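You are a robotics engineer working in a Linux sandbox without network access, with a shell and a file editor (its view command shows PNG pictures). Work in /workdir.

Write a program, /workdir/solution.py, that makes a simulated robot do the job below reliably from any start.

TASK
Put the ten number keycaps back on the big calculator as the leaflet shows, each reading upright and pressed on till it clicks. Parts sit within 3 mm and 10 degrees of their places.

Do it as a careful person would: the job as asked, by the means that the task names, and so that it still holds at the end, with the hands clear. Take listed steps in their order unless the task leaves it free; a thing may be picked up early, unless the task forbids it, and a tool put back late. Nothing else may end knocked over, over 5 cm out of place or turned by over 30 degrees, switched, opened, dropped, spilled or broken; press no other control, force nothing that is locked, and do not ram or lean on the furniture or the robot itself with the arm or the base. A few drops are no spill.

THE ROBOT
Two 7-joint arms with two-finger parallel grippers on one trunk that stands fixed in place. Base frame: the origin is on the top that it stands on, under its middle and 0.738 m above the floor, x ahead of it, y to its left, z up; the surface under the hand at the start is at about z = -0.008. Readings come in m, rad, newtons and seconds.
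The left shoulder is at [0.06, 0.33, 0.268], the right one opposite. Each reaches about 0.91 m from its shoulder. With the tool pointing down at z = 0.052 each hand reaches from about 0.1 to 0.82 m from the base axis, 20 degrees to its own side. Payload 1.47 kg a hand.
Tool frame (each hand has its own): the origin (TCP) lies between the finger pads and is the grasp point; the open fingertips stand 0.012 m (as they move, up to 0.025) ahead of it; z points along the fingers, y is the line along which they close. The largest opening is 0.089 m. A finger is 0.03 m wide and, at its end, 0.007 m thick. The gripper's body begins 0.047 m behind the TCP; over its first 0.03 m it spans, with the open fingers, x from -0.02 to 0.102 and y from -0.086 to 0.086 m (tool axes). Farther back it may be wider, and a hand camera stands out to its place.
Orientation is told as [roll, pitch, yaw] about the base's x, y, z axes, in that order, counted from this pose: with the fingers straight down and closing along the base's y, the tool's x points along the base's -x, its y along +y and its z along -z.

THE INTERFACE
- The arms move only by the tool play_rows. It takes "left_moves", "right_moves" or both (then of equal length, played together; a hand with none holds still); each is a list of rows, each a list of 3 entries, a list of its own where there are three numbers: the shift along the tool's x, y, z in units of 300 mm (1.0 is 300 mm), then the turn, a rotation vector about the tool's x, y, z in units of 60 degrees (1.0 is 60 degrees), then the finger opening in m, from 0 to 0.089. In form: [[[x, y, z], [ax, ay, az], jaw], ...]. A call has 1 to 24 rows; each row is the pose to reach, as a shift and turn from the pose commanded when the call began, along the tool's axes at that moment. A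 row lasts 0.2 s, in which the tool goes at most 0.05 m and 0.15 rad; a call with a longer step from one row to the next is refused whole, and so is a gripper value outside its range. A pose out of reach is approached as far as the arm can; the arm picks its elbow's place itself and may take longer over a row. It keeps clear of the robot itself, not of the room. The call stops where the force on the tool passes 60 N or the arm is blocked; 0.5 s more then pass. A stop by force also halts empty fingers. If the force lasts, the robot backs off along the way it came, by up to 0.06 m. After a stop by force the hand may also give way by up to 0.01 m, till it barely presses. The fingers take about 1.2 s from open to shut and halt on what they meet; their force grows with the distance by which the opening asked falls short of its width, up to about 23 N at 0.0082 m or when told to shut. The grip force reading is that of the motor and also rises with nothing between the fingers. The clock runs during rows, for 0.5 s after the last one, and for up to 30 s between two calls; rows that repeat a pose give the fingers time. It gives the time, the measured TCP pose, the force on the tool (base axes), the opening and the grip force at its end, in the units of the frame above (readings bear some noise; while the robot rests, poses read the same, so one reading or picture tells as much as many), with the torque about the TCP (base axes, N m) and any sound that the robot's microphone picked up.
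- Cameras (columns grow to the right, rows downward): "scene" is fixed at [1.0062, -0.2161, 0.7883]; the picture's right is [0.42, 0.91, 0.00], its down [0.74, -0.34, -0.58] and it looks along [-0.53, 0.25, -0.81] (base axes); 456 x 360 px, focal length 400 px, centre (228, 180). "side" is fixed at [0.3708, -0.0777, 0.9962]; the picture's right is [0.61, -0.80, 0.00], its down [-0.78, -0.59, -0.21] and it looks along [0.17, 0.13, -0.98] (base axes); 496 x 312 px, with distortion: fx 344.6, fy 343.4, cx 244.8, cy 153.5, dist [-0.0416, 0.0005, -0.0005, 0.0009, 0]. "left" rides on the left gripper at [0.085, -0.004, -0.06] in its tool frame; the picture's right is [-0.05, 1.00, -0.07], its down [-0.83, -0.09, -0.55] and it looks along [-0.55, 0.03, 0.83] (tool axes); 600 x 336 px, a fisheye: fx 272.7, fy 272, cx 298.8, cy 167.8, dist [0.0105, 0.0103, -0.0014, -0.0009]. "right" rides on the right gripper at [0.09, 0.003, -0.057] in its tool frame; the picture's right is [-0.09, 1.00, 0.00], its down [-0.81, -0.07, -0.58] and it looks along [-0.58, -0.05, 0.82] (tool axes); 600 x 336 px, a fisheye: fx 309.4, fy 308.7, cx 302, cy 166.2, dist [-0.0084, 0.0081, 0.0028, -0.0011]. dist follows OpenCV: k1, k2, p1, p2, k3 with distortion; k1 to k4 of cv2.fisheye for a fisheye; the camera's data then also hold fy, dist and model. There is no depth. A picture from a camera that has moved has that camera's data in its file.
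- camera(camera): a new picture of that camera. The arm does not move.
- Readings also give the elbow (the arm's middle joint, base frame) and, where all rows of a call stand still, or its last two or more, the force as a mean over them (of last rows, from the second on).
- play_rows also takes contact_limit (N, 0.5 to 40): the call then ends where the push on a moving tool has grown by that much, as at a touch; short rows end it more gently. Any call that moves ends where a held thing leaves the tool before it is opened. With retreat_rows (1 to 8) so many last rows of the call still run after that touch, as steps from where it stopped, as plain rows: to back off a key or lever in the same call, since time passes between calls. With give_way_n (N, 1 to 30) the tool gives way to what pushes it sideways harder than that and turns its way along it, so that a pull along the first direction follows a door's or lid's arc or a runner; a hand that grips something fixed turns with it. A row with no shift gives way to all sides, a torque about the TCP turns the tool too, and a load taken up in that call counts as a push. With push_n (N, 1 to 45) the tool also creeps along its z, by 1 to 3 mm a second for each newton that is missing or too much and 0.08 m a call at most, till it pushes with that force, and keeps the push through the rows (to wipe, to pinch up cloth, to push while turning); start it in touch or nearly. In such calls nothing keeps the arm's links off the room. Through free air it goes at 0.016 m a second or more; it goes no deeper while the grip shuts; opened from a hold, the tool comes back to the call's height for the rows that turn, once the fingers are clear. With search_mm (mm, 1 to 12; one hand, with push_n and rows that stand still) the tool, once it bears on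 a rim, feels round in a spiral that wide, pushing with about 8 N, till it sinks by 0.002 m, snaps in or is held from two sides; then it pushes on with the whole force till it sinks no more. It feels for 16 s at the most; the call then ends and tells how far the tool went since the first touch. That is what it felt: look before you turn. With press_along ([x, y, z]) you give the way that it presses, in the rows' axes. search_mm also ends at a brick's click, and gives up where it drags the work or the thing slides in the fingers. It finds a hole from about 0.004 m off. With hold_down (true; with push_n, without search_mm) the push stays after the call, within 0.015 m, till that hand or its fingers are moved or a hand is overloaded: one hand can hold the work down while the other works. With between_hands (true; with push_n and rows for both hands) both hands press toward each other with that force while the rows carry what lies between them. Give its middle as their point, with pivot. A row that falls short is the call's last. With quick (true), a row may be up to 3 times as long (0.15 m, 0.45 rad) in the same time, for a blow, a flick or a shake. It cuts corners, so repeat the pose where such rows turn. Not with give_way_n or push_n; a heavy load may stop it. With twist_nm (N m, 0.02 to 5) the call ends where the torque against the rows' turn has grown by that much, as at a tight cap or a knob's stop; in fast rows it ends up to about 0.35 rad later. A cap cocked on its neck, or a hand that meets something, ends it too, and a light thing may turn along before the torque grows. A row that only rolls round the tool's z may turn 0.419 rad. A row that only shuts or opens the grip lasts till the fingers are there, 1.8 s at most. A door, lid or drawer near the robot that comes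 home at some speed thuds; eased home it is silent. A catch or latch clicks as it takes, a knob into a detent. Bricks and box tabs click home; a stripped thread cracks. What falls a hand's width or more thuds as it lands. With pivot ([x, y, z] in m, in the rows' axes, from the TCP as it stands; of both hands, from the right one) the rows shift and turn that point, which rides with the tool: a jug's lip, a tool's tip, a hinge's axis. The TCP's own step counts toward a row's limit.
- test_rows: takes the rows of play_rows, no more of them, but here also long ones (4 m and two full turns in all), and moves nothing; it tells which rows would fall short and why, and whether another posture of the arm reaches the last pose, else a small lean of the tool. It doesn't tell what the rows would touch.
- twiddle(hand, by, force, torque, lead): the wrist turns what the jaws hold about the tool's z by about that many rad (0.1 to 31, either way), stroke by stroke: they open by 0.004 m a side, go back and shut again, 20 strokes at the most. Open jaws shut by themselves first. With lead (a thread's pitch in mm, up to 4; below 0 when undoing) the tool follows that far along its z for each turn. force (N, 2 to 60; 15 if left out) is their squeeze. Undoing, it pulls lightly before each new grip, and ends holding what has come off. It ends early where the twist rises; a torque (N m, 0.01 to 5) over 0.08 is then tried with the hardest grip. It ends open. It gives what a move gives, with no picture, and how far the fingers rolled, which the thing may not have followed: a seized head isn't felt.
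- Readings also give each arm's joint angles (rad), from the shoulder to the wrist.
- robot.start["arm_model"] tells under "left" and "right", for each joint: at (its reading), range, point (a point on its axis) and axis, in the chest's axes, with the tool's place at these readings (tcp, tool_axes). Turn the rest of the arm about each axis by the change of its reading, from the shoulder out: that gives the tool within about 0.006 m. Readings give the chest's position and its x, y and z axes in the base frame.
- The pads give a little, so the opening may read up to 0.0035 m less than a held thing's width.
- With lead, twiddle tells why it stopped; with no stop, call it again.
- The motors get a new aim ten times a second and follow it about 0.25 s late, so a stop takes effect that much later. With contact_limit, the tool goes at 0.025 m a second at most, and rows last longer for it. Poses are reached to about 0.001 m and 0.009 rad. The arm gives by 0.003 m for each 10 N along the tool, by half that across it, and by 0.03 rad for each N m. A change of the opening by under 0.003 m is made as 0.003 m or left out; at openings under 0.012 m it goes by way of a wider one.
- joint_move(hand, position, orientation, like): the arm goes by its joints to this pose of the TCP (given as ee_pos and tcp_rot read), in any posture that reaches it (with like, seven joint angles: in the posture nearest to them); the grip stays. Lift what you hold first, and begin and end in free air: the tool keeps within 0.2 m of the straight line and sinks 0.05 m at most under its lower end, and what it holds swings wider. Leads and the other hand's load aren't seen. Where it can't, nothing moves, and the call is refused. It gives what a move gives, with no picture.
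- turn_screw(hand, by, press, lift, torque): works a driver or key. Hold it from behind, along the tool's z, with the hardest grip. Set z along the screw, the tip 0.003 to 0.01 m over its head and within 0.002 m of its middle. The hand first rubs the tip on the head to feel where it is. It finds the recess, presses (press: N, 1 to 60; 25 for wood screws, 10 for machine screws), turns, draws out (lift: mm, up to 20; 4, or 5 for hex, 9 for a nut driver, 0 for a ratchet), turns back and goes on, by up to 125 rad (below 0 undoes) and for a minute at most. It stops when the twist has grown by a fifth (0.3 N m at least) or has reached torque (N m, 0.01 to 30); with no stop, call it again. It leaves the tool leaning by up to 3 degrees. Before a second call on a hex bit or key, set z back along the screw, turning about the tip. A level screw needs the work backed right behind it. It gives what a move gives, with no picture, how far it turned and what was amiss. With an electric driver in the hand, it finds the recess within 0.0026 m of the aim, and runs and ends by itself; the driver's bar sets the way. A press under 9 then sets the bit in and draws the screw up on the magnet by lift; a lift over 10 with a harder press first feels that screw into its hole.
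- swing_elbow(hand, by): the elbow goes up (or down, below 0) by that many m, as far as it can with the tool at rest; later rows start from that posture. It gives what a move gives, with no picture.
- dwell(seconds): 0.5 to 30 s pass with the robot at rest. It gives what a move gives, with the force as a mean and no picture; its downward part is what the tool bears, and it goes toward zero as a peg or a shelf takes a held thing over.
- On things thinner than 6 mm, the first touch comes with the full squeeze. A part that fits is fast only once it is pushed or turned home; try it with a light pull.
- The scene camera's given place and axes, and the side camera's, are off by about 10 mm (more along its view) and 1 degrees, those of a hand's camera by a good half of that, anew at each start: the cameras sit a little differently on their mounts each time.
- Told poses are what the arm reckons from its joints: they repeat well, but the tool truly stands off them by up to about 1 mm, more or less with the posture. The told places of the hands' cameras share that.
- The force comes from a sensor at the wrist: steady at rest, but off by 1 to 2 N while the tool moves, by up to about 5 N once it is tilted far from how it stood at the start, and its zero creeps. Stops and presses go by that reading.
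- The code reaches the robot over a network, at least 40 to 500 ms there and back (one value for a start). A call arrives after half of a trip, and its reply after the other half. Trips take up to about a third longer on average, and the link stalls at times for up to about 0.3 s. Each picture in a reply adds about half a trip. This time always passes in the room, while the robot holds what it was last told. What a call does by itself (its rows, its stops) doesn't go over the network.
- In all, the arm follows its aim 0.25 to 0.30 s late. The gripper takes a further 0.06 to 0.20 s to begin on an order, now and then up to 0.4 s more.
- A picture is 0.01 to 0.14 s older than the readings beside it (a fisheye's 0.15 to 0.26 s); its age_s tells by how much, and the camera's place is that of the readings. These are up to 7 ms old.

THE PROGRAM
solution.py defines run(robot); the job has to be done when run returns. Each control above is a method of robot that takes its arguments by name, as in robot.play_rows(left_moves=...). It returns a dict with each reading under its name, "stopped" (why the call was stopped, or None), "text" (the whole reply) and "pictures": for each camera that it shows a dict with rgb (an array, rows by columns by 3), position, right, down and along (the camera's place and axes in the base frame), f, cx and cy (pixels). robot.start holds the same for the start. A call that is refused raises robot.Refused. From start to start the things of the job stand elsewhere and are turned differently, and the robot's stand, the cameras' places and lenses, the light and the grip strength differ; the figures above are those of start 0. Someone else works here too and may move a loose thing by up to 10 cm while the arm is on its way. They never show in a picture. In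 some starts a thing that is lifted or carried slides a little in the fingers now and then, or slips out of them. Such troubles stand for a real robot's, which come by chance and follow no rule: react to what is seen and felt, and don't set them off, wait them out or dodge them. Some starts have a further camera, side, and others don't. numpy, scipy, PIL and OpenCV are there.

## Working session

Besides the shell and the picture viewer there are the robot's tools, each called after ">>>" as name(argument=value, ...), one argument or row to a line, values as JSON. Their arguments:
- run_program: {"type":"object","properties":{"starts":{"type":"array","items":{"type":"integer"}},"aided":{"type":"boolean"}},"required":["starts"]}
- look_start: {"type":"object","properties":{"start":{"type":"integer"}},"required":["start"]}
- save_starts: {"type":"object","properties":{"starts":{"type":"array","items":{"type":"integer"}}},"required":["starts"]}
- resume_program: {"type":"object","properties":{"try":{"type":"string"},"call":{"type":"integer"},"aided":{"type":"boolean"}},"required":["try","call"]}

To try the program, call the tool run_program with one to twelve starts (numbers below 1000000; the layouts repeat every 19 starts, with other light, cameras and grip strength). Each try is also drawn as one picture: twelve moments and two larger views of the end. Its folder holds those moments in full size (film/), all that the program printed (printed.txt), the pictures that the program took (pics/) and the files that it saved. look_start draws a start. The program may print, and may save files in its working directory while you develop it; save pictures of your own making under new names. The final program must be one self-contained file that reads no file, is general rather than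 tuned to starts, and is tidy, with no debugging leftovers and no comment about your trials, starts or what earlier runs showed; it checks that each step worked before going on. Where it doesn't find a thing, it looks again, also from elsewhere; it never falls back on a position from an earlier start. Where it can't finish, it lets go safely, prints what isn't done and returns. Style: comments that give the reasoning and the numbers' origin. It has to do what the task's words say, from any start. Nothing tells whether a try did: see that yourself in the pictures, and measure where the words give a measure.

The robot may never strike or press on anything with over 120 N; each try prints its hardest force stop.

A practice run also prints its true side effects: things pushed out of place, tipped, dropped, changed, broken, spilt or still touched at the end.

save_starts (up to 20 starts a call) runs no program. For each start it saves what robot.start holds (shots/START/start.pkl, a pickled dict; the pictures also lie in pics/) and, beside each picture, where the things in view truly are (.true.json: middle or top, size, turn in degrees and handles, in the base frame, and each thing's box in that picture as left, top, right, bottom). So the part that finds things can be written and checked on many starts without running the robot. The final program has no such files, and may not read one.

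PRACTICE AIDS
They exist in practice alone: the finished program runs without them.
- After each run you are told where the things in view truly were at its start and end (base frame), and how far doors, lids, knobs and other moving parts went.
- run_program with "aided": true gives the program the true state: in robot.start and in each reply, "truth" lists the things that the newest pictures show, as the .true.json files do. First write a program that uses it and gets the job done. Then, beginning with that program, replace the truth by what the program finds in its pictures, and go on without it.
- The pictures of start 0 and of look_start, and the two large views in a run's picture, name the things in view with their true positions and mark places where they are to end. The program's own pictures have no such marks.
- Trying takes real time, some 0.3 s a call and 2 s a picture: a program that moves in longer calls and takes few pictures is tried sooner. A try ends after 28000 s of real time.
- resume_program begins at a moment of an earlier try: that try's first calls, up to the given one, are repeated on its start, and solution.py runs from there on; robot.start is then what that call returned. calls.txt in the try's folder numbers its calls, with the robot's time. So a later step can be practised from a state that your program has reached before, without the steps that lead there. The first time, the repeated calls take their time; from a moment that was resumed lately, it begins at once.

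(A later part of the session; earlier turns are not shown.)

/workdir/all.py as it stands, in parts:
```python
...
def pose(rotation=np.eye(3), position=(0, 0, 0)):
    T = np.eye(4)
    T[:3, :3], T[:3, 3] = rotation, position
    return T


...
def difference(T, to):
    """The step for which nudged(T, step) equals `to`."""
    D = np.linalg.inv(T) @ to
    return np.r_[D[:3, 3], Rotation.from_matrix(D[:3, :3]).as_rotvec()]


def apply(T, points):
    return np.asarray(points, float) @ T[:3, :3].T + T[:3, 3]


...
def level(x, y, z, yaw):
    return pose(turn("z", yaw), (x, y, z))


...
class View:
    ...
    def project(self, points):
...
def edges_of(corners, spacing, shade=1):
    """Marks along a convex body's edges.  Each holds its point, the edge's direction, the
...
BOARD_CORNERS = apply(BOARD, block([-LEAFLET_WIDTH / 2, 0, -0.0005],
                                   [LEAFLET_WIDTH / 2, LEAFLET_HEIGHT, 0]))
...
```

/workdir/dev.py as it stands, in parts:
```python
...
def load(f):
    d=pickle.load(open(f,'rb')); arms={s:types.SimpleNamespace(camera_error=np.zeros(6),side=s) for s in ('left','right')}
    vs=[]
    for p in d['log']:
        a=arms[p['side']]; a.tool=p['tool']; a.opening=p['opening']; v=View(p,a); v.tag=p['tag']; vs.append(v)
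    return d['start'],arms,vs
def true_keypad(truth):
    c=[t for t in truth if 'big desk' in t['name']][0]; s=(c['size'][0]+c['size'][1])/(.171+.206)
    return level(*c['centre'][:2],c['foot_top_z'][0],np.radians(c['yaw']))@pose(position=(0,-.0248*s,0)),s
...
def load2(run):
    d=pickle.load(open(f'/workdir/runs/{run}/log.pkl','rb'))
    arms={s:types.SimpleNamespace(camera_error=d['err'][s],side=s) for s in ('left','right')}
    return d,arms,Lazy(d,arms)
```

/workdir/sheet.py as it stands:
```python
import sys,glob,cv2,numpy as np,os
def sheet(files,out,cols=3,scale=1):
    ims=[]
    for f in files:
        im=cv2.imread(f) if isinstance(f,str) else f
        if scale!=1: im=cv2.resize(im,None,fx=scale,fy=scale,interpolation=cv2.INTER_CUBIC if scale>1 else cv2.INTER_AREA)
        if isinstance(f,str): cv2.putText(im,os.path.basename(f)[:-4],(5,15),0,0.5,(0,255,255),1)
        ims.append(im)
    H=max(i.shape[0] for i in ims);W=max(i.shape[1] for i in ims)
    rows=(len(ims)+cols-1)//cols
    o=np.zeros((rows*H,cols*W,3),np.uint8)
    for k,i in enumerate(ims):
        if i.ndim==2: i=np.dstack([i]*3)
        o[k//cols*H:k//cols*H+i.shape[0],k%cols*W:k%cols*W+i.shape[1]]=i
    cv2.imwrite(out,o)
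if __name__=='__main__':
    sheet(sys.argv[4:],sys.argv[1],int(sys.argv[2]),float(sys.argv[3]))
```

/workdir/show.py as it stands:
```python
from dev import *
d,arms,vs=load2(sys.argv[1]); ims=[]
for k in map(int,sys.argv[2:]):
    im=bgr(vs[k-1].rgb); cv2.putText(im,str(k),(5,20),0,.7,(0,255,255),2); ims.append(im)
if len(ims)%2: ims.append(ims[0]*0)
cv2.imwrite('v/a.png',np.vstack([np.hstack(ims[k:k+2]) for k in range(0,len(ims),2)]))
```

```bash
cd /workdir && sed -n 80,116p runs/024_start48/trace.txt | cut -c1-260; sed -n 118,146p runs/024_start48/calls.txt | cut -c1-220; ls runs/024_start48 runs/024_start48/film
```

```text
[ 100    180s v 22]           find_face_up  -> Cap(1 0.98 sup0.68 m0.90 at[309.1 176.5   9.4] tilt0 yaw-82) 
[ 103    189s v 22]           transfer  -> True left T[300.2 182.7  81.3]y90.0[ 0.5 -0.4  0.   2.9  0.   0.6  2.1]
[ 105    191s v 23]           look left -> view T[300.1 182.9  81.6]y90.1 F[ 0.5 -0.6  0.6] w34.1 true in-tool [-6.7  9.9 72.6] tilt0
[ 105    191s v 23]         identify  [0.31  0.177 0.013] view -> Cap(1 0.97 sup0.68 m0.89 at[309.2 176.5   9.9] tilt0 yaw-82) 
[ 105    191s v 23]         TRUE [310. 176.   9.] tilt 0 yaw -81.0 point off [0. 1. 4.] 
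[ 105    191s v 23]       inspect_spot  [0.31  0.176 0.013] -> Cap(1 0.97 sup0.68 m0.89 at[309.2 176.5   9.9] tilt0 yaw-82) 
[ 108    200s v 23]         transfer  -> True left T[248.4 223.1  73.2]y-120.0[ 0.1 -0.4 -0.1  2.9  0.6  0.9 -2.5]
[ 110    202s v 24]         look left -> view T[248.1 222.9  73.2]y-120.1 F[ 1.7 -1.   0.6] w34.1
[ 110    202s v 24]       inspect_spot  [0.223 0.2   0.013] -> None 
[ 113    208s v 24]         transfer  -> True left T[224.8 420.   73.2]y-60.0[-0.9 -0.5 -0.1  3.   0.6  1.  -2.5]
[ 115    209s v 25]         look left -> view T[224.7 420.4  73.2]y-60.1 F[ 1.7 -1.7  0.6] w34.1 true in-tool [-7.4  9.8 71.8] tilt0
[ 115    209s v 25]           find_face_up  -> Cap(0 0.99 sup0.61 m0.83 at[231.8 387.1   9.4] tilt0 yaw-111) 
[ 118    217s v 25]           transfer  -> True left T[233.7 410.8  77.8]y60.0[-0.6 -0.6  0.   3.   0.1  0.9  0.4]
[ 120    218s v 26]           look left -> view T[234.1 411.   78.1]y60.0 F[ 1.3 -0.6  0.7] w34.1 true in-tool [-3.4 11.1 72.2] tilt0
[ 120    218s v 26]         identify  [0.232 0.387 0.013] view -> Cap(0 0.96 sup0.61 m0.81 at[231.5 387.1   8.9] tilt0 yaw-111) 
[ 120    218s v 26]         TRUE [233. 387.   9.] tilt 0 yaw -111.0 point off [-1. -0.  4.] 
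[ 120    218s v 26]       inspect_spot  [0.232 0.387 0.013] -> Cap(0 0.96 sup0.61 m0.81 at[231.5 387.1   8.9] tilt0 yaw-111) 
[ 123    224s v 26]           STOPPED stopped in row 5 (left hand): the force on the tool passed its limit at 69 N (the readings are from after the stop); the commanded pose is now the measured one
[ 123    227s v 26]         transfer  -> False left T[580.6 265.5  99.4]y-90.0[-0.2  0.4  0.2  1.9  0.7  1.  -2.1]
[ 125    230s v 26]         transfer  -> True left T[220. 680. 380.]y-31.0[-1.1 -0.3 -0.   1.9 -0.   1.5 -1.7]
[ 127    237s v 26]         transfer  -> True right T[508.5 206.3  98.6]y30.0[ 1.   0.6 -0.2  1.7 -0.5  0.3  0.8]
[ 129    238s v 27]         look right -> view T[507.5 206.6  99. ]y30.0 F[-2.  -0.6  3. ] w35.2
[ 131    246s v 27]         transfer  -> True right T[ 220. -680.  380.]y31.0[-1.1 -0.3 -0.   1.9 -0.   1.5 -1.7]
[ 133    250s v 27]         transfer  -> True left T[542.2 275.9  69.4]y-90.0[-0.3  0.4  0.2  2.1  0.7  0.9 -2.2]
[ 135    251s v 28]         look left -> view T[542.2 275.9  69.5]y-90.0 F[ 1.9 -1.6  0.7] w33.7
[ 135    251s v 28]           find_face_up  -> Cap(None 0.65 sup0.05 m0.10 at[528.1 237.3   5.6] tilt0 yaw128) 
[ 138    262s v 28]           transfer  -> True left T[522.  265.5  74.1]y90.0[-0.2  0.2  0.2  2.3  0.3  0.7  1.4]
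[ 140    263s v 29]           look left -> view T[521.7 265.4  74.2]y90.1 F[ 1.2 -0.9  0.7] w33.7
[ 143    268s v 29]             STOPPED stopped in row 4 (left hand): the force on the tool passed its limit at 60 N (the readings are from after the stop); the commanded pose is now the measured one
[ 143    270s v 29]           transfer  -> False left T[508.  245.7  74.1]y150.0[0.2 0.1 0.  2.5 0.2 0.4 2.6]
[ 146    279s v 29]           transfer  -> True left T[499.1 208.9 134.5]y-150.0[ 0.4  0.1 -0.1  2.2  0.   0.8 -2.4]
[ 148    280s v 30]           look left -> view T[498.7 209.3 134.3]y-150.2 F[ 1.  -0.6  0.7] w33.7
[ 151    291s v 30]           transfer  -> True left T[508.  245.7  74.1]y150.0[0.2 0.1 0.  2.5 0.3 0.3 2.5]
[ 153    292s v 31]           look left -> view T[506.6 240.4  82.6]y149.0 F[-11.2  -6.   19.6] w37.2
[ 153    292s v 31]           find_any_pose  -> Cap(None 0.18 sup0.18 m-0.01 at[518.8 243.3  24.2] tilt80 yaw-176) 
[ 153    292s v 31]         identify  [0.532 0.243 0.01 ] view -> None 
[ 153    292s v 31]         TRUE [310. 176.   9.] tilt 0 yaw -81.0 point off [222.  67.   1.] 
118 216.6 s play_rows
119 217.9 s dwell
120 218.2 s camera
121 220.8 s play_rows
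122 224.5 s joint_move
123 226.6 s play_rows
124 228.4 s play_rows
125 230.4 s joint_move
126 234.1 s joint_move
127 236.6 s play_rows
128 237.9 s dwell
129 238.2 s camera
130 241.7 s play_rows
131 246.5 s joint_move
132 248.5 s joint_move
133 250.2 s play_rows
134 251.4 s dwell
135 251.8 s camera
136 254.6 s play_rows
137 259.4 s joint_move
138 261.5 s play_rows
139 262.8 s dwell
140 263.1 s camera
141 265.2 s play_rows
142 267.7 s joint_move
143 269.7 s play_rows
144 271.1 s play_rows
145 277.8 s joint_move
146 279.0 s play_rows
runs/024_start48:
calls.txt
film
film.png
log.pkl
pics
printed.txt
solution.py
trace.txt

runs/024_start48/film:
00_0s.png
01_43s.png
02_82s.png
03_144s.png
04_204s.png
05_289s.png
06_396s.png
07_550s.png
08_716s.png
09_888s.png
10_1039s.png
11_1180s.png
```

```bash
cd /workdir && python show.py 024_start48 27 28 29 31 && sed -n 1,45p runs/024_start48/trace.txt | cut -c1-220 | grep -v "transfer\|look "; grep -n "tray" runs/024_start48/trace.txt | cut -c1-250; cat src/z_log.py
```

```text
[   6     16s v  1]     find_keypad  ([ 0.304  0.001 -0.005],[ 0.312  0.002 -0.005],[ 0.3    0.005 -0.005],[ 0.636  0.316 -0.005]) -> view 
[   9     21s v  2]     find_leaflet  -> T[506.    4.9  -5. ]y-89.4 
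[  33     59s v  8]       calibrate  -> (T[301.7   2.3  -2.7]y-72.8,1.0333,0.9487) 
[  35     64s v  8]         go_over  5  -> left 
[  36     66s v  8]           set_jaw left 0 -> None T[301.5   2.5  96. ]y-162.9 F[ 0.4 -0.3  0.6] w0.0
[  38     70s v  8]           touch left [-0.    -0.    -0.013] -> True T[301.8   1.9  50.3]y-162.9 F[ 0.1 -0.3  0.8] w0.0
[  38     70s v  8]         touch_place  left 5 0.0275 -> 0.0007 
[  40     74s v  8]         set_jaw left 0.0340 -> None T[301.6   2.9  96. ]y-162.9 F[ 0.4 -0.5  0. ] w34.1
[  40     74s v  8]       feel_height  left -> True 
[  40     74s v  8]       calibrate  -> (T[301.7   2.4  -2. ]y-72.9,1.0296,0.9329) 
[  42     77s v  9]       track_keypad  view -> True T[301.8   2.5  -2. ]y-72.9 share 0.99
[  42     77s v  9]     calibrate_camera  left -> 1.0296 
[  62    111s v 15]       calibrate  -> (T[302.6   2.3  -2.7]y-72.9,1.0322,0.9789) 


# ======== development logging (not part of the final program)
import pickle, time, functools, traceback
np.set_printoptions(precision=3, suppress=True, linewidth=200)
_DIG = [4, 9, 1, 6, 0, 7, 2, 5, 8, 3]
_L = dict(views=[], lines=[], depth=0, calls=0, job=None, truth=None, events=[])
def _say(*a):
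    j = _L['job']
    _L['lines'].append(f"[{_L['calls']:4d} {j.link.readings['time_s']:6.0f}s v{len(_L['views']):3d}] " + '  ' * _L['depth'] + ' '.join(map(str, a)))
def _f(x):
    if isinstance(x, Cap): return f"Cap({x.digit} {x.scores.max():.2f} sup{x.support:.2f} m{x.merit:.2f} at{(x.centre*1000).round(1)} tilt{np.degrees(np.arccos(np.clip(x.pose[2,2],-1,1))):.0f} yaw{np.degrees(yaw_of(x.pose)):.0f})"
    if isinstance(x, Plan): return f"Plan({x.cost:.1f} {x.kind[0]} {[int(k) for k in x.kind[1:]]} stem={x.to_stem} open{x.opening*1000:.0f} in-tool{(np.linalg.inv(x.grasp)[:3,3]*1000).round(1)} goal{(x.goal[:3,3]*1000).round()} lean{np.degrees(np.arcsin(x.goal[2,0])):.0f} q7 {x.q_pick[6]:.1f}>{x.q_goal[6]:.1f})"
    if isinstance(x, Arm): return x.side
    if isinstance(x, View): return 'view'
    if isinstance(x, np.ndarray) and x.shape == (4, 4): return f"T{(x[:3,3]*1000).round(1)}y{np.degrees(yaw_of(x)):.1f}"
    if isinstance(x, (list, tuple)): return '(' + ','.join(map(_f, x[:4])) + ')'
    if isinstance(x, (float, np.floating)): return f"{x:.4f}"
    if isinstance(x, (np.ndarray,)): return str(x.round(4)) if x.size < 8 else 'arr'
    if isinstance(x, (int, bool, np.bool_, str, type(None))): return str(x)
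    return ''
def _wrap(owner, name, args=True, extra=None):
    f = owner[name] if isinstance(owner, dict) else getattr(owner, name)
    @functools.wraps(f)
    def g(*a, **k):
        _L['depth'] += 1; t = time.time()
        try: r = f(*a, **k)
        finally: _L['depth'] -= 1
        _say(name, ' '.join(map(_f, a)) if args else '', '->', _f(r), extra(a, r) if extra else '')
        _L['events'].append((name, r if isinstance(r, (bool, np.bool_)) else r is not None))
        return r
    if isinstance(owner, dict): owner[name] = g
    else: setattr(owner, name, g)
def _state(arm): return f"{_f(arm.tool)} F{arm.force.round(1)} w{arm.opening*1000:.1f}"
def _near_truth(p):
    c = [t for t in _L['truth'] or [] if 'number' in t['name']]
    return min(c, key=lambda t: np.linalg.norm(t['centre'] - p)) if c else None
def _looked(a, v):
    arm = a[0]
    _L['views'].append(dict(v.lens, rgb=cv2.imencode('.png', v.lens['rgb'])[1], tool=arm.tool, side=arm.side, opening=arm.opening, q=arm.joints, truth=_L['truth'], call=_L['calls'], keypad=_L['job'].desk.keypad, filled=list(_L['job'].desk.filled), caps=[(c.pose, c.digit) for c in _L['job'].desk.caps]))
    t = _near_truth(apply(arm.tool, [0, 0, .025])); s = _state(arm)
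    if t and np.linalg.norm(t['centre'] - apply(arm.tool, [0, 0, .025])) < .06: s += f" true in-tool {(apply(np.linalg.inv(arm.tool), t['centre'])*1000).round(1)} tilt{t['tilt']}"
    return s
class _Robot:
    def __init__(s, r): s.r = r; s.start = r.start; s.Refused = r.Refused
    def __getattr__(s, n):
        def g(**k):
            try: r = getattr(s.r, n)(**k)
            except s.r.Refused as e:
                _say('REFUSED', n, e, k.get('hand'), np.round(k.get('position', 0), 3), np.round(k.get('like', 0), 2)); _L['events'].append(('refused', False)); raise
            _L['calls'] += 1
            if n == 'camera': _L['truth'] = r.get('truth')
            if r.get('heard'): _say('HEARD', r['heard'])
            if 'left the' in r['text'] or 'leaves' in r['text'] or 'slip' in r['text']: _say('TEXT', r['text'][-300:].replace('\n', ' '))
            if r.get('stopped') and 'as much as was asked' not in r['stopped']: _say('STOPPED', r['stopped']); _L['events'].append(('stop:' + r['stopped'][:50], False))
            for q in r:
                if 'out of reach' in q: _say('REACH', q[:12], str(r[q])[:140]); _L['events'].append(('reach', False))
            if n == 'play_rows' and _L.get('press'):
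                _say('   ', _state(_L['press']))
            return r
        return g
_run, _init, _press = run, Job.__init__, Arm.push_down
def _i(s, robot): _init(s, robot); _L['job'] = s
def _p(arm, *a):
    _L['press'] = arm
    try: return _press(arm, *a)
    finally: _L['press'] = None
Job.__init__, Arm.push_down = _i, _p
for _n in [n for n in vars(Job) if not n.startswith('_') and n not in ('forget', 'has_clicked', 'track_keypad', 'caps_missing', 'left_to_do') and callable(getattr(Job, n))]: _wrap(Job, _n)
_wrap(Job, 'track_keypad', extra=lambda a, r: _f(a[0].desk.keypad) + ' share %.2f' % _L['share'])
_fe = fit_edges
def fit_edges(*a, **k):
    r = _fe(*a, **k); _L['share'] = r[1]; return r
_wrap(Hands, 'carry', False, lambda a, r: _state(a[1]))
_wrap(Hands, 'transfer', False, lambda a, r: a[1].side + ' ' + _f(a[2]) + str(a[1].joints.round(1)))
_wrap(Arm, 'look', extra=_looked)
for _n in ('touch', 'set_jaw'): _wrap(Arm, _n, extra=lambda a, r: _state(a[0]))
for _n in ('find_leaflet', 'calibrate', 'choose_plan', 'find_any_pose', 'find_face_up', 'find_held'): _wrap(globals(), _n, False)
for _n in ('changed_spots',): _wrap(Desk, _n, False)
CHAOS = 0
_carry, _dropped, _rng = Hands.carry, set(), np.random.default_rng()
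def _chaos_carry(s, arm, goal, q, grasp):
    ok = _carry(s, arm, goal, q, grasp); n = len(s.desk.filled)
    if CHAOS and ok and n not in _dropped and clearance(goal[None, :3, 3] * [1, 1, 0], [s.desk.case_box()]) < 0.01:
        _dropped.add(n)
        if _rng.random() < CHAOS:
            off = _rng.normal(0, 0.02, 2) * (_rng.random() < 0.7)
            arm.follow([shifted(arm.aim, [0, 0, 0.012 * off.any()]), shifted(arm.aim, [*off, 0.012 * off.any()])], contact_limit=4)
            arm.set_jaw(0.03); arm.shift(UP * 0.02); arm.set_jaw(0); _say('CHAOS drop', off); _L['events'].append(('chaos', False))
            return False
    return ok
Hands.carry = _chaos_carry
_identify = Job.identify
def _id(s, point, v):
    c = _identify(s, point, v); loose = [t for t in _L['truth'] or [] if 'number' in t['name'] and all(np.linalg.norm(s.desk.seat(d)[:3, 3] - t['centre']) > 0.003 for d in s.desk.filled)]
    if loose:
        t = min(loose, key=lambda t: np.linalg.norm(t['centre'] - point)); bad = c is not None and (np.linalg.norm(c.centre - t['centre']) > 0.0035 or abs(np.degrees(np.arccos(np.clip(c.pose[2, 2], -1, 1))) - t['tilt']) > 10)
        _say('TRUE', np.array(t['centre']) * 1000, 'tilt', t['tilt'], 'yaw', t['yaw'], 'point off', ((point - t['centre']) * 1000).round(), 'WRONG' if bad else '')
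        if bad: _L['events'].append(('wrong pose', False))
    return c
Job.identify = _id
def run(robot):
    t = time.time()
    try: _run(_Robot(robot))
    finally:
        j = _L['job']; d = j.desk
        open('trace.txt', 'w').write('\n'.join(_L['lines']) + '\n')
        pickle.dump(dict(start=robot.start, log=_L['views'], err={a.side: a.camera_error for a in j.arms}, desk=dict(vars(d), caps=[])), open('log.pkl', 'wb'))
        print('filled', d.filled, 'real', round(time.time() - t), 'pics', len(_L['views']), 'fails', dict(Counter(n for n, r in _L['events'] if not r and n not in ('touch', 'set_jaw', 'take_stock', 'let_go', 'do', 'sits_on_stem', 'map_desk', 'search_calculator', 'check_keys', 'move_cap'))), 'laid', sum(n == 'lay_down' for n, r in _L['events']))
```

View /workdir/v/a.png

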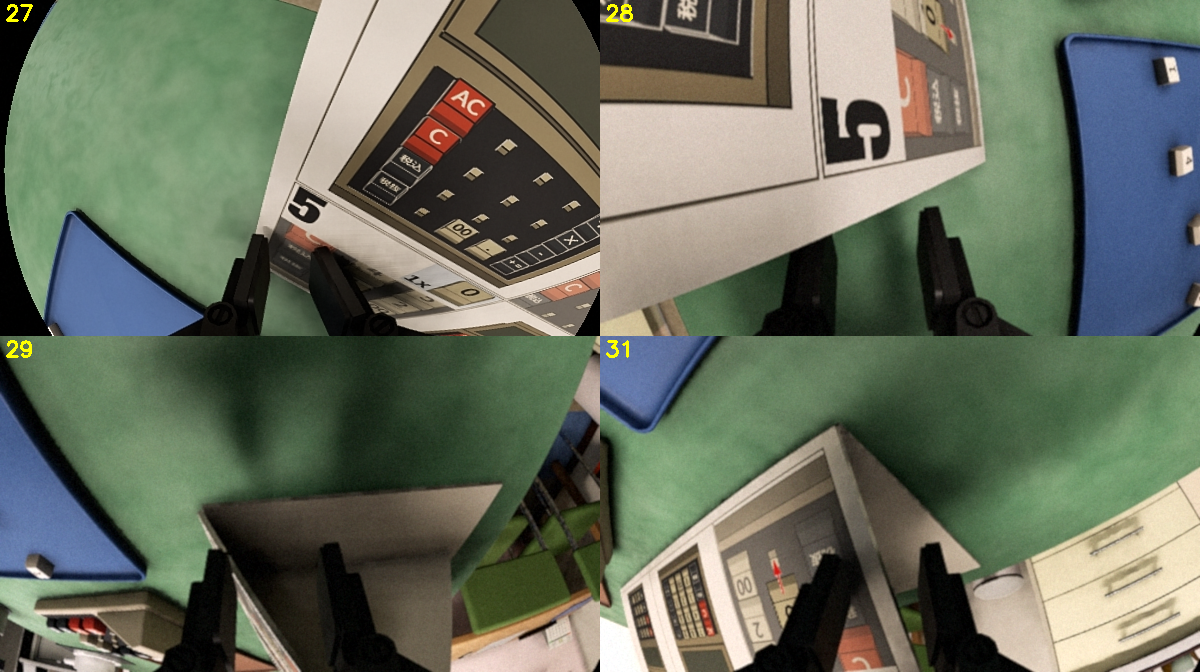

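View /workdir/runs/024_start48/film/05_289s.png

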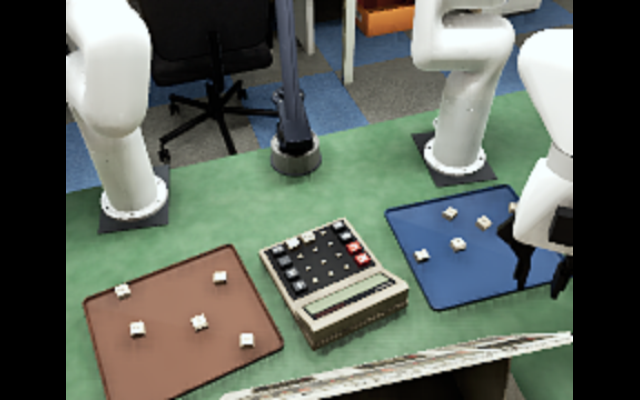

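```bash
cd /workdir && grep -n find_leaflet runs/024_start*/trace.txt | cut -c1-150; cat dev.py; cat > t22.py <<'E'
from dev import *
run=sys.argv[1]
d,arms,vs=load2(run)
print([t for t in d['start']['truth'] if 'number' not in t['name']])
print(d['desk']['leaflet'])
for k,p in enumerate(d['log']):
    for t in p['truth'] or []:
        if 'leaf' in t['name'] or 'manual' in t['name']: print(k+1,t)
E
python t22.py 024_start48 | cut -c1-900 | head -30
```

```text
runs/024_start35/trace.txt:7:[   9     19s v  2]     find_leaflet  -> T[463.2 -39.5  -5. ]y-81.9 
runs/024_start35/trace.txt:58:[  79    122s v 16]     find_leaflet  -> T[461.8 -31.9  -3.9]y-79.9 
runs/024_start37/trace.txt:7:[   9     20s v  2]     find_leaflet  -> T[439.2  49.6  -5. ]y-71.6 
runs/024_start37/trace.txt:57:[  69    113s v 16]     find_leaflet  -> None 
runs/024_start39/trace.txt:7:[   9     19s v  2]     find_leaflet  -> T[506.   93.9  -5. ]y-101.8 
runs/024_start39/trace.txt:79:[ 103    169s v 23]     find_leaflet  -> None 
runs/024_start40/trace.txt:7:[   9     22s v  2]     find_leaflet  -> None 
runs/024_start40/trace.txt:10:[  12     30s v  3]     find_leaflet  -> T[458.4 -44.5  -5. ]y-90.8 
runs/024_start40/trace.txt:60:[  79    156s v 17]     find_leaflet  -> T[477.  -51.2  -1.4]y-90.9 
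runs/024_start41/trace.txt:7:[   9     19s v  2]     find_leaflet  -> T[487.2 -37.7  -5. ]y-74.5 
runs/024_start41/trace.txt:57:[  75    118s v 16]     find_leaflet  -> None 
runs/024_start42/trace.txt:7:[   9     19s v  2]     find_leaflet  -> T[ 483.6 -193.8   -5. ]y-97.5 
runs/024_start42/trace.txt:57:[  77    120s v 16]     find_leaflet  -> None 
runs/024_start43/trace.txt:7:[   9     23s v  2]     find_leaflet  -> T[451.6 223.   -5. ]y-94.1 
runs/024_start43/trace.txt:57:[  78    146s v 16]     find_leaflet  -> None 
runs/024_start44/trace.txt:7:[   9     22s v  2]     find_leaflet  -> T[536.4  67.8  -5. ]y-100.6 
runs/024_start44/trace.txt:58:[  66    144s v 16]     find_leaflet  -> None 
runs/024_start48/trace.txt:7:[   9     21s v  2]     find_leaflet  -> T[506.    4.9  -5. ]y-89.4 
runs/024_start48/trace.txt:57:[  71    129s v 16]     find_leaflet  -> None 
runs/024_start49/trace.txt:7:[   9     18s v  2]     find_leaflet  -> T[503.  105.6  -5. ]y-92.7 
runs/024_start49/trace.txt:57:[  73    117s v 16]     find_leaflet  -> None 
runs/024_start51/trace.txt:7:[   9     23s v  2]     find_leaflet  -> T[504.8 -35.1  -5. ]y-101.4 
runs/024_start51/trace.txt:58:[  72    150s v 16]     find_leaflet  -> T[510.1 -38.8  -0. ]y-102.2 
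runs/024_start6/trace.txt:7:[   9     20s v  2]     find_leaflet  -> None 
runs/024_start6/trace.txt:10:[  12     27s v  3]     find_leaflet  -> T[529.1  55.3  -5. ]y-101.2 
runs/024_start6/trace.txt:60:[  80    142s v 17]     find_leaflet  -> T[526.9  58.6  -2.8]y-101.9 
import glob,pickle,types,time,sys
exec(compile(''.join(open(f).read() for f in sorted(glob.glob('/workdir/src/[a-y]_*.py'))),'/workdir/all.py','exec'))
open('/workdir/all.py','w').write(''.join(open(f).read() for f in sorted(glob.glob('/workdir/src/[a-y]_*.py'))))
from sheet import sheet
np.set_printoptions(precision=3,suppress=True,linewidth=170)
DATA=sorted(glob.glob('/workdir/runs/01[34]_*/log.pkl'))
DIG=[4,9,1,6,0,7,2,5,8,3]
def load(f):
    d=pickle.load(open(f,'rb')); arms={s:types.SimpleNamespace(camera_error=np.zeros(6),side=s) for s in ('left','right')}
    vs=[]
    for p in d['log']:
        a=arms[p['side']]; a.tool=p['tool']; a.opening=p['opening']; v=View(p,a); v.tag=p['tag']; vs.append(v)
    return d['start'],arms,vs
def true_keypad(truth):
    c=[t for t in truth if 'big desk' in t['name']][0]; s=(c['size'][0]+c['size'][1])/(.171+.206)
    return level(*c['centre'][:2],c['foot_top_z'][0],np.radians(c['yaw']))@pose(position=(0,-.0248*s,0)),s
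def bgr(x): return np.ascontiguousarray(np.clip(x,0,255).astype(np.uint8)[...,::-1])
def overlay(v,marks,T,k=3,crop=None):
    im=cv2.resize(bgr(v.rgb),None,fx=k,fy=k,interpolation=cv2.INTER_CUBIC)
    px,n,sh,sd=(a[0] for a in seen_edges(v,marks,[T]))
    for p,s in zip(px[sh],sd[sh]): cv2.circle(im,tuple(np.int32(((p+.5)*k-.5).round())),1,(0,0,255) if s else (255,0,255),-1)
    if crop: im=cv2.getRectSubPix(im,(crop*k,crop*k),tuple(np.round(px.mean(0)*k).astype(float)))
    return im

class Lazy:
    def __init__(s,d,arms): s.d,s.arms=d,arms
    def __len__(s): return len(s.d['log'])
    def __getitem__(s,k):
        if isinstance(k,slice): return [s[i] for i in range(*k.indices(len(s)))]
        p=dict(s.d['log'][k]); a=s.arms[p['side']]; a.tool=p['tool']; a.opening=p['opening']; p['rgb']=cv2.imdecode(p['rgb'],1); v=View(p,a); v.p=p; return v
def load2(run):
    d=pickle.load(open(f'/workdir/runs/{run}/log.pkl','rb'))
    arms={s:types.SimpleNamespace(camera_error=d['err'][s],side=s) for s in ('left','right')}
    return d,arms,Lazy(d,arms)
[{'name': 'big desk calculator', 'centre': [0.327, 0.01, 0.028], 'size': [0.177, 0.213, 0.06], 'yaw': -73.0, 'tilt': 0, 'foot_top_z': [-0.002, 0.057]}, {'name': 'calculator leaflet', 'centre': [0.591, 0.032, 0.13], 'size': [0.42, 0.193, 0.265], 'yaw': -90.0, 'tilt': 0, 'foot_top_z': [-0.002, 0.263]}, {'name': 'blue keycap tray', 'centre': [0.294, 0.282, 0.004], 'size': [0.265, 0.235, 0.012], 'yaw': -85.0, 'tilt': 0, 'foot_top_z': [-0.002, 0.01]}, {'name': 'brown keycap tray', 'centre': [0.366, -0.242, 0.004], 'size': [0.265, 0.235, 0.012], 'yaw': -73.0, 'tilt': 0, 'foot_top_z': [-0.002, 0.01]}]
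[[ 0.01   1.     0.     0.506]
 [-1.     0.01   0.     0.005]
 [ 0.     0.     1.    -0.005]
 [ 0.     0.     0.     1.   ]]
1 {'name': 'calculator leaflet', 'centre': [0.591, 0.032, 0.13], 'size': [0.42, 0.193, 0.265], 'yaw': -90.0, 'tilt': 0, 'foot_top_z': [-0.002, 0.263]}
2 {'name': 'calculator leaflet', 'centre': [0.591, 0.032, 0.13], 'size': [0.42, 0.193, 0.265], 'yaw': -90.0, 'tilt': 0, 'foot_top_z': [-0.002, 0.263]}
3 {'name': 'calculator leaflet', 'centre': [0.591, 0.032, 0.13], 'size': [0.42, 0.193, 0.265], 'yaw': -90.0, 'tilt': 0, 'foot_top_z': [-0.002, 0.263]}
4 {'name': 'calculator leaflet', 'centre': [0.591, 0.032, 0.13], 'size': [0.42, 0.193, 0.265], 'yaw': -90.0, 'tilt': 0, 'foot_top_z': [-0.002, 0.263]}
5 {'name': 'calculator leaflet', 'centre': [0.591, 0.032, 0.13], 'size': [0.42, 0.193, 0.265], 'yaw': -90.0, 'tilt': 0, 'foot_top_z': [-0.002, 0.263]}
6 {'name': 'calculator leaflet', 'centre': [0.591, 0.032, 0.13], 'size': [0.42, 0.193, 0.265], 'yaw': -90.0, 'tilt': 0, 'foot_top_z': [-0.002, 0.263]}
7 {'name': 'calculator leaflet', 'centre': [0.591, 0.032, 0.13], 'size': [0.42, 0.193, 0.265], 'yaw': -90.0, 'tilt': 0, 'foot_top_z': [-0.002, 0.263]}
8 {'name': 'calculator leaflet', 'centre': [0.591, 0.032, 0.13], 'size': [0.42, 0.193, 0.265], 'yaw': -90.0, 'tilt': 0, 'foot_top_z': [-0.002, 0.263]}
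9 {'name': 'calculator leaflet', 'centre': [0.591, 0.032, 0.13], 'size': [0.42, 0.193, 0.265], 'yaw': -90.0, 'tilt': 0, 'foot_top_z': [-0.002, 0.263]}
10 {'name': 'calculator leaflet', 'centre': [0.591, 0.032, 0.13], 'size': [0.42, 0.193, 0.265], 'yaw': -90.0, 'tilt': 0, 'foot_top_z': [-0.002, 0.263]}
11 {'name': 'calculator leaflet', 'centre': [0.591, 0.032, 0.13], 'size': [0.42, 0.193, 0.265], 'yaw': -90.0, 'tilt': 0, 'foot_top_z': [-0.002, 0.263]}
12 {'name': 'calculator leaflet', 'centre': [0.591, 0.032, 0.13], 'size': [0.42, 0.193, 0.265], 'yaw': -90.0, 'tilt': 0, 'foot_top_z': [-0.002, 0.263]}
13 {'name': 'calculator leaflet', 'centre': [0.591, 0.032, 0.13], 'size': [0.42, 0.193, 0.265], 'yaw': -90.0, 'tilt': 0, 'foot_top_z': [-0.002, 0.263]}
14 {'name': 'calculator leaflet', 'centre': [0.591, 0.032, 0.13], 'size': [0.42, 0.193, 0.265], 'yaw': -90.0, 'tilt': 0, 'foot_top_z': [-0.002, 0.263]}
15 {'name': 'calculator leaflet', 'centre': [0.591, 0.032, 0.13], 'size': [0.42, 0.193, 0.265], 'yaw': -90.0, 'tilt': 0, 'foot_top_z': [-0.002, 0.263]}
16 {'name': 'calculator leaflet', 'centre': [0.591, 0.032, 0.13], 'size': [0.42, 0.193, 0.265], 'yaw': -90.0, 'tilt': 0, 'foot_top_z': [-0.002, 0.263]}
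18 {'name': 'calculator leaflet', 'centre': [0.591, 0.032, 0.13], 'size': [0.42, 0.193, 0.265], 'yaw': -90.0, 'tilt': 0, 'foot_top_z': [-0.002, 0.263]}
19 {'name': 'calculator leaflet', 'centre': [0.591, 0.032, 0.13], 'size': [0.42, 0.193, 0.265], 'yaw': -90.0, 'tilt': 0, 'foot_top_z': [-0.002, 0.263]}
20 {'name': 'calculator leaflet', 'centre': [0.591, 0.032, 0.13], 'size': [0.42, 0.193, 0.265], 'yaw': -90.0, 'tilt': 0, 'foot_top_z': [-0.002, 0.263]}
21 {'name': 'calculator leaflet', 'centre': [0.591, 0.032, 0.13], 'size': [0.42, 0.193, 0.265], 'yaw': -90.0, 'tilt': 0, 'foot_top_z': [-0.002, 0.263]}
22 {'name': 'calculator leaflet', 'centre': [0.591, 0.032, 0.13], 'size': [0.42, 0.193, 0.265], 'yaw': -90.0, 'tilt': 0, 'foot_top_z': [-0.002, 0.263]}
23 {'name': 'calculator leaflet', 'centre': [0.591, 0.032, 0.13], 'size': [0.42, 0.193, 0.265], 'yaw': -90.0, 'tilt': 0, 'foot_top_z': [-0.002, 0.263]}
24 {'name': 'calculator leaflet', 'centre': [0.591, 0.032, 0.13], 'size': [0.42, 0.193, 0.265], 'yaw': -90.0, 'tilt': 0, 'foot_top_z': [-0.002, 0.263]}
27 {'name': 'calculator leaflet', 'centre': [0.585, 0.033, 0.13], 'size': [0.42, 0.193, 0.265], 'yaw': -88.0, 'tilt': 0, 'foot_top_z': [-0.002, 0.263]}
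28 {'name': 'calculator leaflet', 'centre': [0.585, 0.033, 0.13], 'size': [0.42, 0.193, 0.265], 'yaw': -88.0, 'tilt': 0, 'foot_top_z': [-0.002, 0.263]}
```

```bash
cd /workdir && cat src/c_edges.py; cat > t22.py <<'E'
from dev import *
import os
def true_leaflet(d):
    t=[t for t in d['start']['truth'] if 'leaflet' in t['name']][0]
    return level(*t['centre'][:2],t['foot_top_z'][0],np.radians(t['yaw']))@pose(position=(0,-t['size'][1]/2,0)),t
if __name__=='__main__':
  for f in sorted(glob.glob('runs/01[6-9]_*/log.pkl')+glob.glob('runs/02*/log.pkl')):
    d=pickle.load(open(f,'rb'))
    if 'desk' not in d or not d['start'].get('truth'): continue
    T,t=true_leaflet(d); e=difference(T,d['desk']['leaflet']); K,s=true_keypad(d['start']['truth'])
    print(f.split('/')[1],t['size'],'err',(e[:3]*1000).round(),np.degrees(e[5]).round(1),'rel keypad',difference(K,T)[[0,1,5]])
E
python t22.py
```

```text
# ---------------------------------------------------------------- fitting shapes to pictures

def block(low, high):
    return grid(*zip(low, high))


def edges_of(corners, spacing, shade=1):
    """Marks along a convex body's edges.  Each holds its point, the edge's direction, the
    normals of its two faces, and the shade: 1 if the body is paler than its ground, else -1."""
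    hull, marks = ConvexHull(corners), []
    for face, others in enumerate(hull.neighbors):
        for k, other in enumerate(others):
            first, second = hull.equations[[face, other], :3]
            if face < other and first @ second < 0.999:
                a, b = corners[np.delete(hull.simplices[face], k)]
                n = max(1, round(np.linalg.norm(b - a) / spacing))
                marks += [[a + (b - a) * (i + 0.7) / (n + 0.4), unit(b - a), first, second,
                           [shade] * 3] for i in range(n)]
    return np.array(marks)


def seen_edges(view, marks, poses):
    """For each pose and mark: its pixel, the outward normal there, whether it shows, and the
    shade to expect inside (0 at a crease, where either face may be the paler one)."""
    poses = np.asarray(poses)
    points, along, first, second, shade = marks.transpose(1, 0, 2)
    toward_eye = placed(np.linalg.inv(poses), view.camera[None, :3, 3]) - points
    front = [(toward_eye * normal).sum(-1) > 0 for normal in (first, second)]
    on_outline = front[0] != front[1]
    crease = front[0] & front[1] & ((first * second).sum(-1) < 0.7)
    pixels, ahead, outside = (view.project(placed(poses, points + 0.001 * offset))
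                              for offset in (0, along, first + second))
    normals = unit((ahead - pixels)[..., ::-1] * [1, -1])
    normals *= np.where(((outside - pixels) * normals).sum(-1, keepdims=True) < 0, -1, 1)
    shows = (on_outline | crease) & (read(view.valid, pixels, cv2.BORDER_CONSTANT) > 0.99)
    return pixels, normals, shows, on_outline * shade[:, 0]


def edge_strength(view, pixels, normals, shade, width=0.8):
    """Colour contrast across an edge.  It counts little if the wrong side is the paler one."""
    change = read(view.tones, pixels - width * normals) - read(view.tones, pixels + width * normals)
    return np.linalg.norm(change, axis=-1) * np.where(shade * change[..., 3] < 0, 0.25, 1)


def edge_support(views, marks, poses, width=1.0):
    """For each pose, roughly the share of its visible edges that the pictures bear out."""
    total = count = 0
    for view in views:
        pixels, normals, shows, shade = seen_edges(view, marks, poses)
        strength = edge_strength(view, pixels, normals, shade, width)
        sideways = edge_strength(view, pixels, normals[..., ::-1] * [1, -1], 0, width)
        strength = np.maximum(0, strength - sideways)
        weight = shows * np.where(shade == 0, 0.5, 1)
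        total += (weight * strength / (strength + 1.5)).sum(1)
        count += weight.sum(1)
    return total / (count + 1e-9)


def narrow(views, marks, poses, spread, stages, boxes=()):
    """Random search for the best supported poses outside the boxes.  In each stage (tries,
    size, keep), every pose takes the best of so many steps of size * spread; the best go on."""
    def rate(poses):
        inside = clearance(placed(poses, 0.8 * marks[::2, 0]), boxes, 0.0)
        return edge_support(views, marks, poses, 0.6 + size / 2) + 50 * inside

    for tries, size, keep in stages:
        step = RANDOM.normal(0, size * spread, (len(poses) * tries, 6))
        step[::tries] = 0
        moves = np.tile(np.eye(4), (len(step), 1, 1))
        moves[:, :3, 3] = step[:, :3]
        moves[:, :3, :3] = Rotation.from_rotvec(step[:, 3:]).as_matrix()
        poses = np.repeat(poses, tries, 0) @ moves
        support = in_batches(rate, poses)
        best = support.reshape(-1, tries).argmax(1) + np.arange(0, len(poses), tries)
        poses = poses[best[np.argsort(-support[best])[:keep]]]
    return poses


def find_edges(view, marks, T, reach, hidden_by=()):
    """Search `reach` pixels to both sides of each mark.  Returns the marks' points, and the
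    pixel, normal and weight of the edge found for each."""
    pixels, normals, shows, shade = (a[0] for a in seen_edges(view, marks, [T]))
    points = apply(T, marks[:, 0])
    rays = unit(view.camera[:3, 3] - points)[:, None] * np.arange(0.004, 0.07, 0.004)[:, None]
    shows &= clearance(points[:, None] + rays, hidden_by, 0.002) > 0.001
    offsets = steps(reach, 0.25)
    strength = edge_strength(view, pixels[:, None] + offsets[:, None] * normals[:, None],
                             normals[:, None], shade[:, None])
    strength = ndimage.gaussian_filter1d(strength, 2, axis=1, mode="nearest")
    is_peak = strength == ndimage.maximum_filter1d(strength, 3, axis=1, mode="constant", cval=99)
    best = (is_peak * strength * np.exp(-(offsets / reach) ** 2)).argmax(1)
    height = (is_peak * strength)[np.arange(len(best)), best]
    found = marks[:, 0], pixels + offsets[best, None] * normals, normals, height / (height + 1.5)
    return [a[shows] for a in found]


def fit_edges(views, marks, place, x, spread, reaches, hidden_by=()):
    """Adjust the numbers x, known to about `spread`, until the marks at pose place(x) lie on
    the pictures' edges.  Returns x and the share of marks that end within a pixel of one."""
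    first, spread = np.array(x, float), np.array(spread)

    def offsets(x):
        T = place(x)
        return np.concatenate([((view.project(apply(T, points)) - pixels) * normals).sum(1)
                               for view, (points, pixels, normals, _) in zip(views, found)])

    def misses(x):
        # The logarithm keeps edges of other things from pulling on the fit.
        off = offsets(x) / tolerance
        return np.r_[weights * np.sign(off) * np.sqrt(np.log1p(off * off)), (x - first) / spread]

    for reach in reaches:
        found = [find_edges(view, marks, place(x), reach, hidden_by) for view in views]
        weights, tolerance = np.concatenate([f[3] for f in found]), reach / 4
        x = least_squares(misses, x, x_scale=spread, max_nfev=8).x
    on_edge = (np.abs(offsets(x)) < 1) & (weights > 0.25)
    return x, on_edge.sum() / max(len(on_edge), 12)


017_start0 [0.42, 0.193, 0.265] err [5. 1. 1.] -0.0 rel keypad [ 0.025  0.207 -0.052]
017_start12 [0.42, 0.193, 0.265] err [ 7.  4. -1.] -0.0 rel keypad [-0.001  0.175 -0.052]
017_start15 [0.42, 0.193, 0.265] err [6. 2. 0.] 0.3 rel keypad [-0.012  0.149  0.052]
017_start7 [0.42, 0.193, 0.265] err [4. 6. 2.] -1.3 rel keypad [0.092 0.174 0.14 ]
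017_start8 [0.42, 0.193, 0.265] err [7. 2. 1.] 0.0 rel keypad [-0.072  0.167  0.105]
017_start9 [0.42, 0.193, 0.265] err [5. 1. 1.] 0.4 rel keypad [0.01  0.197 0.017]
018_start10 [0.42, 0.193, 0.265] err [ -1. -11.  -3.] 0.6 rel keypad [ 0.028  0.192 -0.297]
018_start11 [0.42, 0.193, 0.265] err [7. 3. 0.] -0.3 rel keypad [-0.056  0.209  0.14 ]
018_start15 [0.42, 0.193, 0.265] err [8. 1. 0.] 0.3 rel keypad [-0.012  0.149  0.052]
018_start3 [0.42, 0.193, 0.265] err [1. 2. 5.] 0.3 rel keypad [0.079 0.167 0.122]
018_start4 [0.42, 0.193, 0.265] err [0. 4. 1.] -0.4 rel keypad [0.063 0.227 0.122]
018_start6 [0.42, 0.193, 0.265] err [ 2. -1.  1.] 0.2 rel keypad [-0.018  0.217  0.017]
019_start24 [0.42, 0.193, 0.265] err [5. 0. 4.] 0.1 rel keypad [-0.043  0.203 -0.157]
019_start32 [0.42, 0.193, 0.265] err [7. 1. 1.] -1.3 rel keypad [-0.016  0.224  0.052]
019_start33 [0.42, 0.193, 0.265] err [ 2. -6.  1.] 1.4 rel keypad [-0.011  0.226 -0.14 ]
019_start36 [0.42, 0.193, 0.265] err [3. 1. 1.] -0.8 rel keypad [-0.011  0.198  0.035]
019_start37 [0.42, 0.193, 0.265] err [-6. -1. -4.] 1.0 rel keypad [-0.111  0.175  0.175]
019_start38 [0.42, 0.193, 0.265] err [7. 2. 1.] 0.6 rel keypad [ 0.025  0.207 -0.052]
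019_start45 [0.42, 0.193, 0.265] err [10.  1.  2.] -0.1 rel keypad [0.09  0.174 0.122]
019_start46 [0.42, 0.193, 0.265] err [ 6.  1. -0.] -0.2 rel keypad [-0.072  0.167  0.105]
019_start47 [0.42, 0.193, 0.265] err [ 8. -4.  5.] -0.6 rel keypad [0.01  0.197 0.017]
019_start50 [0.42, 0.193, 0.265] err [5. 1. 1.] -0.7 rel keypad [-0.001  0.175 -0.052]
019_start53 [0.42, 0.193, 0.265] err [ 5. -0. -0.] -0.1 rel keypad [-0.012  0.149  0.052]
024_start35 [0.42, 0.193, 0.265] err [-2.  1.  1.] 1.1 rel keypad [0.089 0.179 0.105]
024_start37 [0.42, 0.193, 0.265] err [-14.  -3.  -4.] 0.4 rel keypad [-0.111  0.175  0.175]
024_start39 [0.42, 0.193, 0.265] err [ 7.  5. -2.] 0.2 rel keypad [-0.029  0.186 -0.07 ]
024_start40 [0.42, 0.193, 0.265] err [5. 1. 1.] 0.1 rel keypad [0.054 0.192 0.07 ]
024_start41 [0.42, 0.193, 0.265] err [ 4. -2.  5.] -0.5 rel keypad [0.079 0.167 0.122]
024_start42 [0.42, 0.193, 0.265] err [5. 7. 1.] 0.5 rel keypad [0.063 0.227 0.122]
024_start43 [0.42, 0.193, 0.265] err [ 1. -2.  4.] -1.1 rel keypad [-0.042  0.203 -0.157]
024_start44 [0.42, 0.193, 0.265] err [-9.  7. -1.] 1.4 rel keypad [-0.018  0.217  0.017]
024_start48 [0.42, 0.193, 0.265] err [27. 11. -3.] 0.6 rel keypad [ 0.028  0.192 -0.297]
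024_start49 [0.42, 0.193, 0.265] err [ 4.  2. -1.] -0.7 rel keypad [-0.056  0.209  0.14 ]
024_start51 [0.42, 0.193, 0.265] err [ 5. -1.  1.] -1.2 rel keypad [-0.016  0.224  0.052]
024_start6 [0.42, 0.193, 0.265] err [ 2. -0.  1.] 0.1 rel keypad [-0.018  0.217  0.017]
```

```bash
cd /workdir && cat > t23.py <<'E'
from t22 import *
run=sys.argv[1]
d,arms,vs=load2(run); T,t=true_leaflet(d); marks=edges_of(BOARD_CORNERS,0.01)
ims=[]
for k in map(int,sys.argv[2:]):
    v=vs[k-1]; im=cv2.resize(bgr(v.rgb),None,fx=1.5,fy=1.5)
    for P,c in ((T,(0,0,255)),(d['desk']['leaflet'],(255,0,0))):
        for p in v.project(apply(P,marks[:,0])): cv2.circle(im,tuple(np.int32(((p+.5)*1.5-.5).round())),1,c,-1)
    cv2.putText(im,str(k),(5,20),0,.7,(0,255,255),2); ims.append(im)
cv2.imwrite('v/a.png',np.vstack([np.hstack(ims[k:k+2]) for k in range(0,len(ims),2)]))
E
python t23.py 024_start48 1 2 3 10
```

```text
(no output)
```

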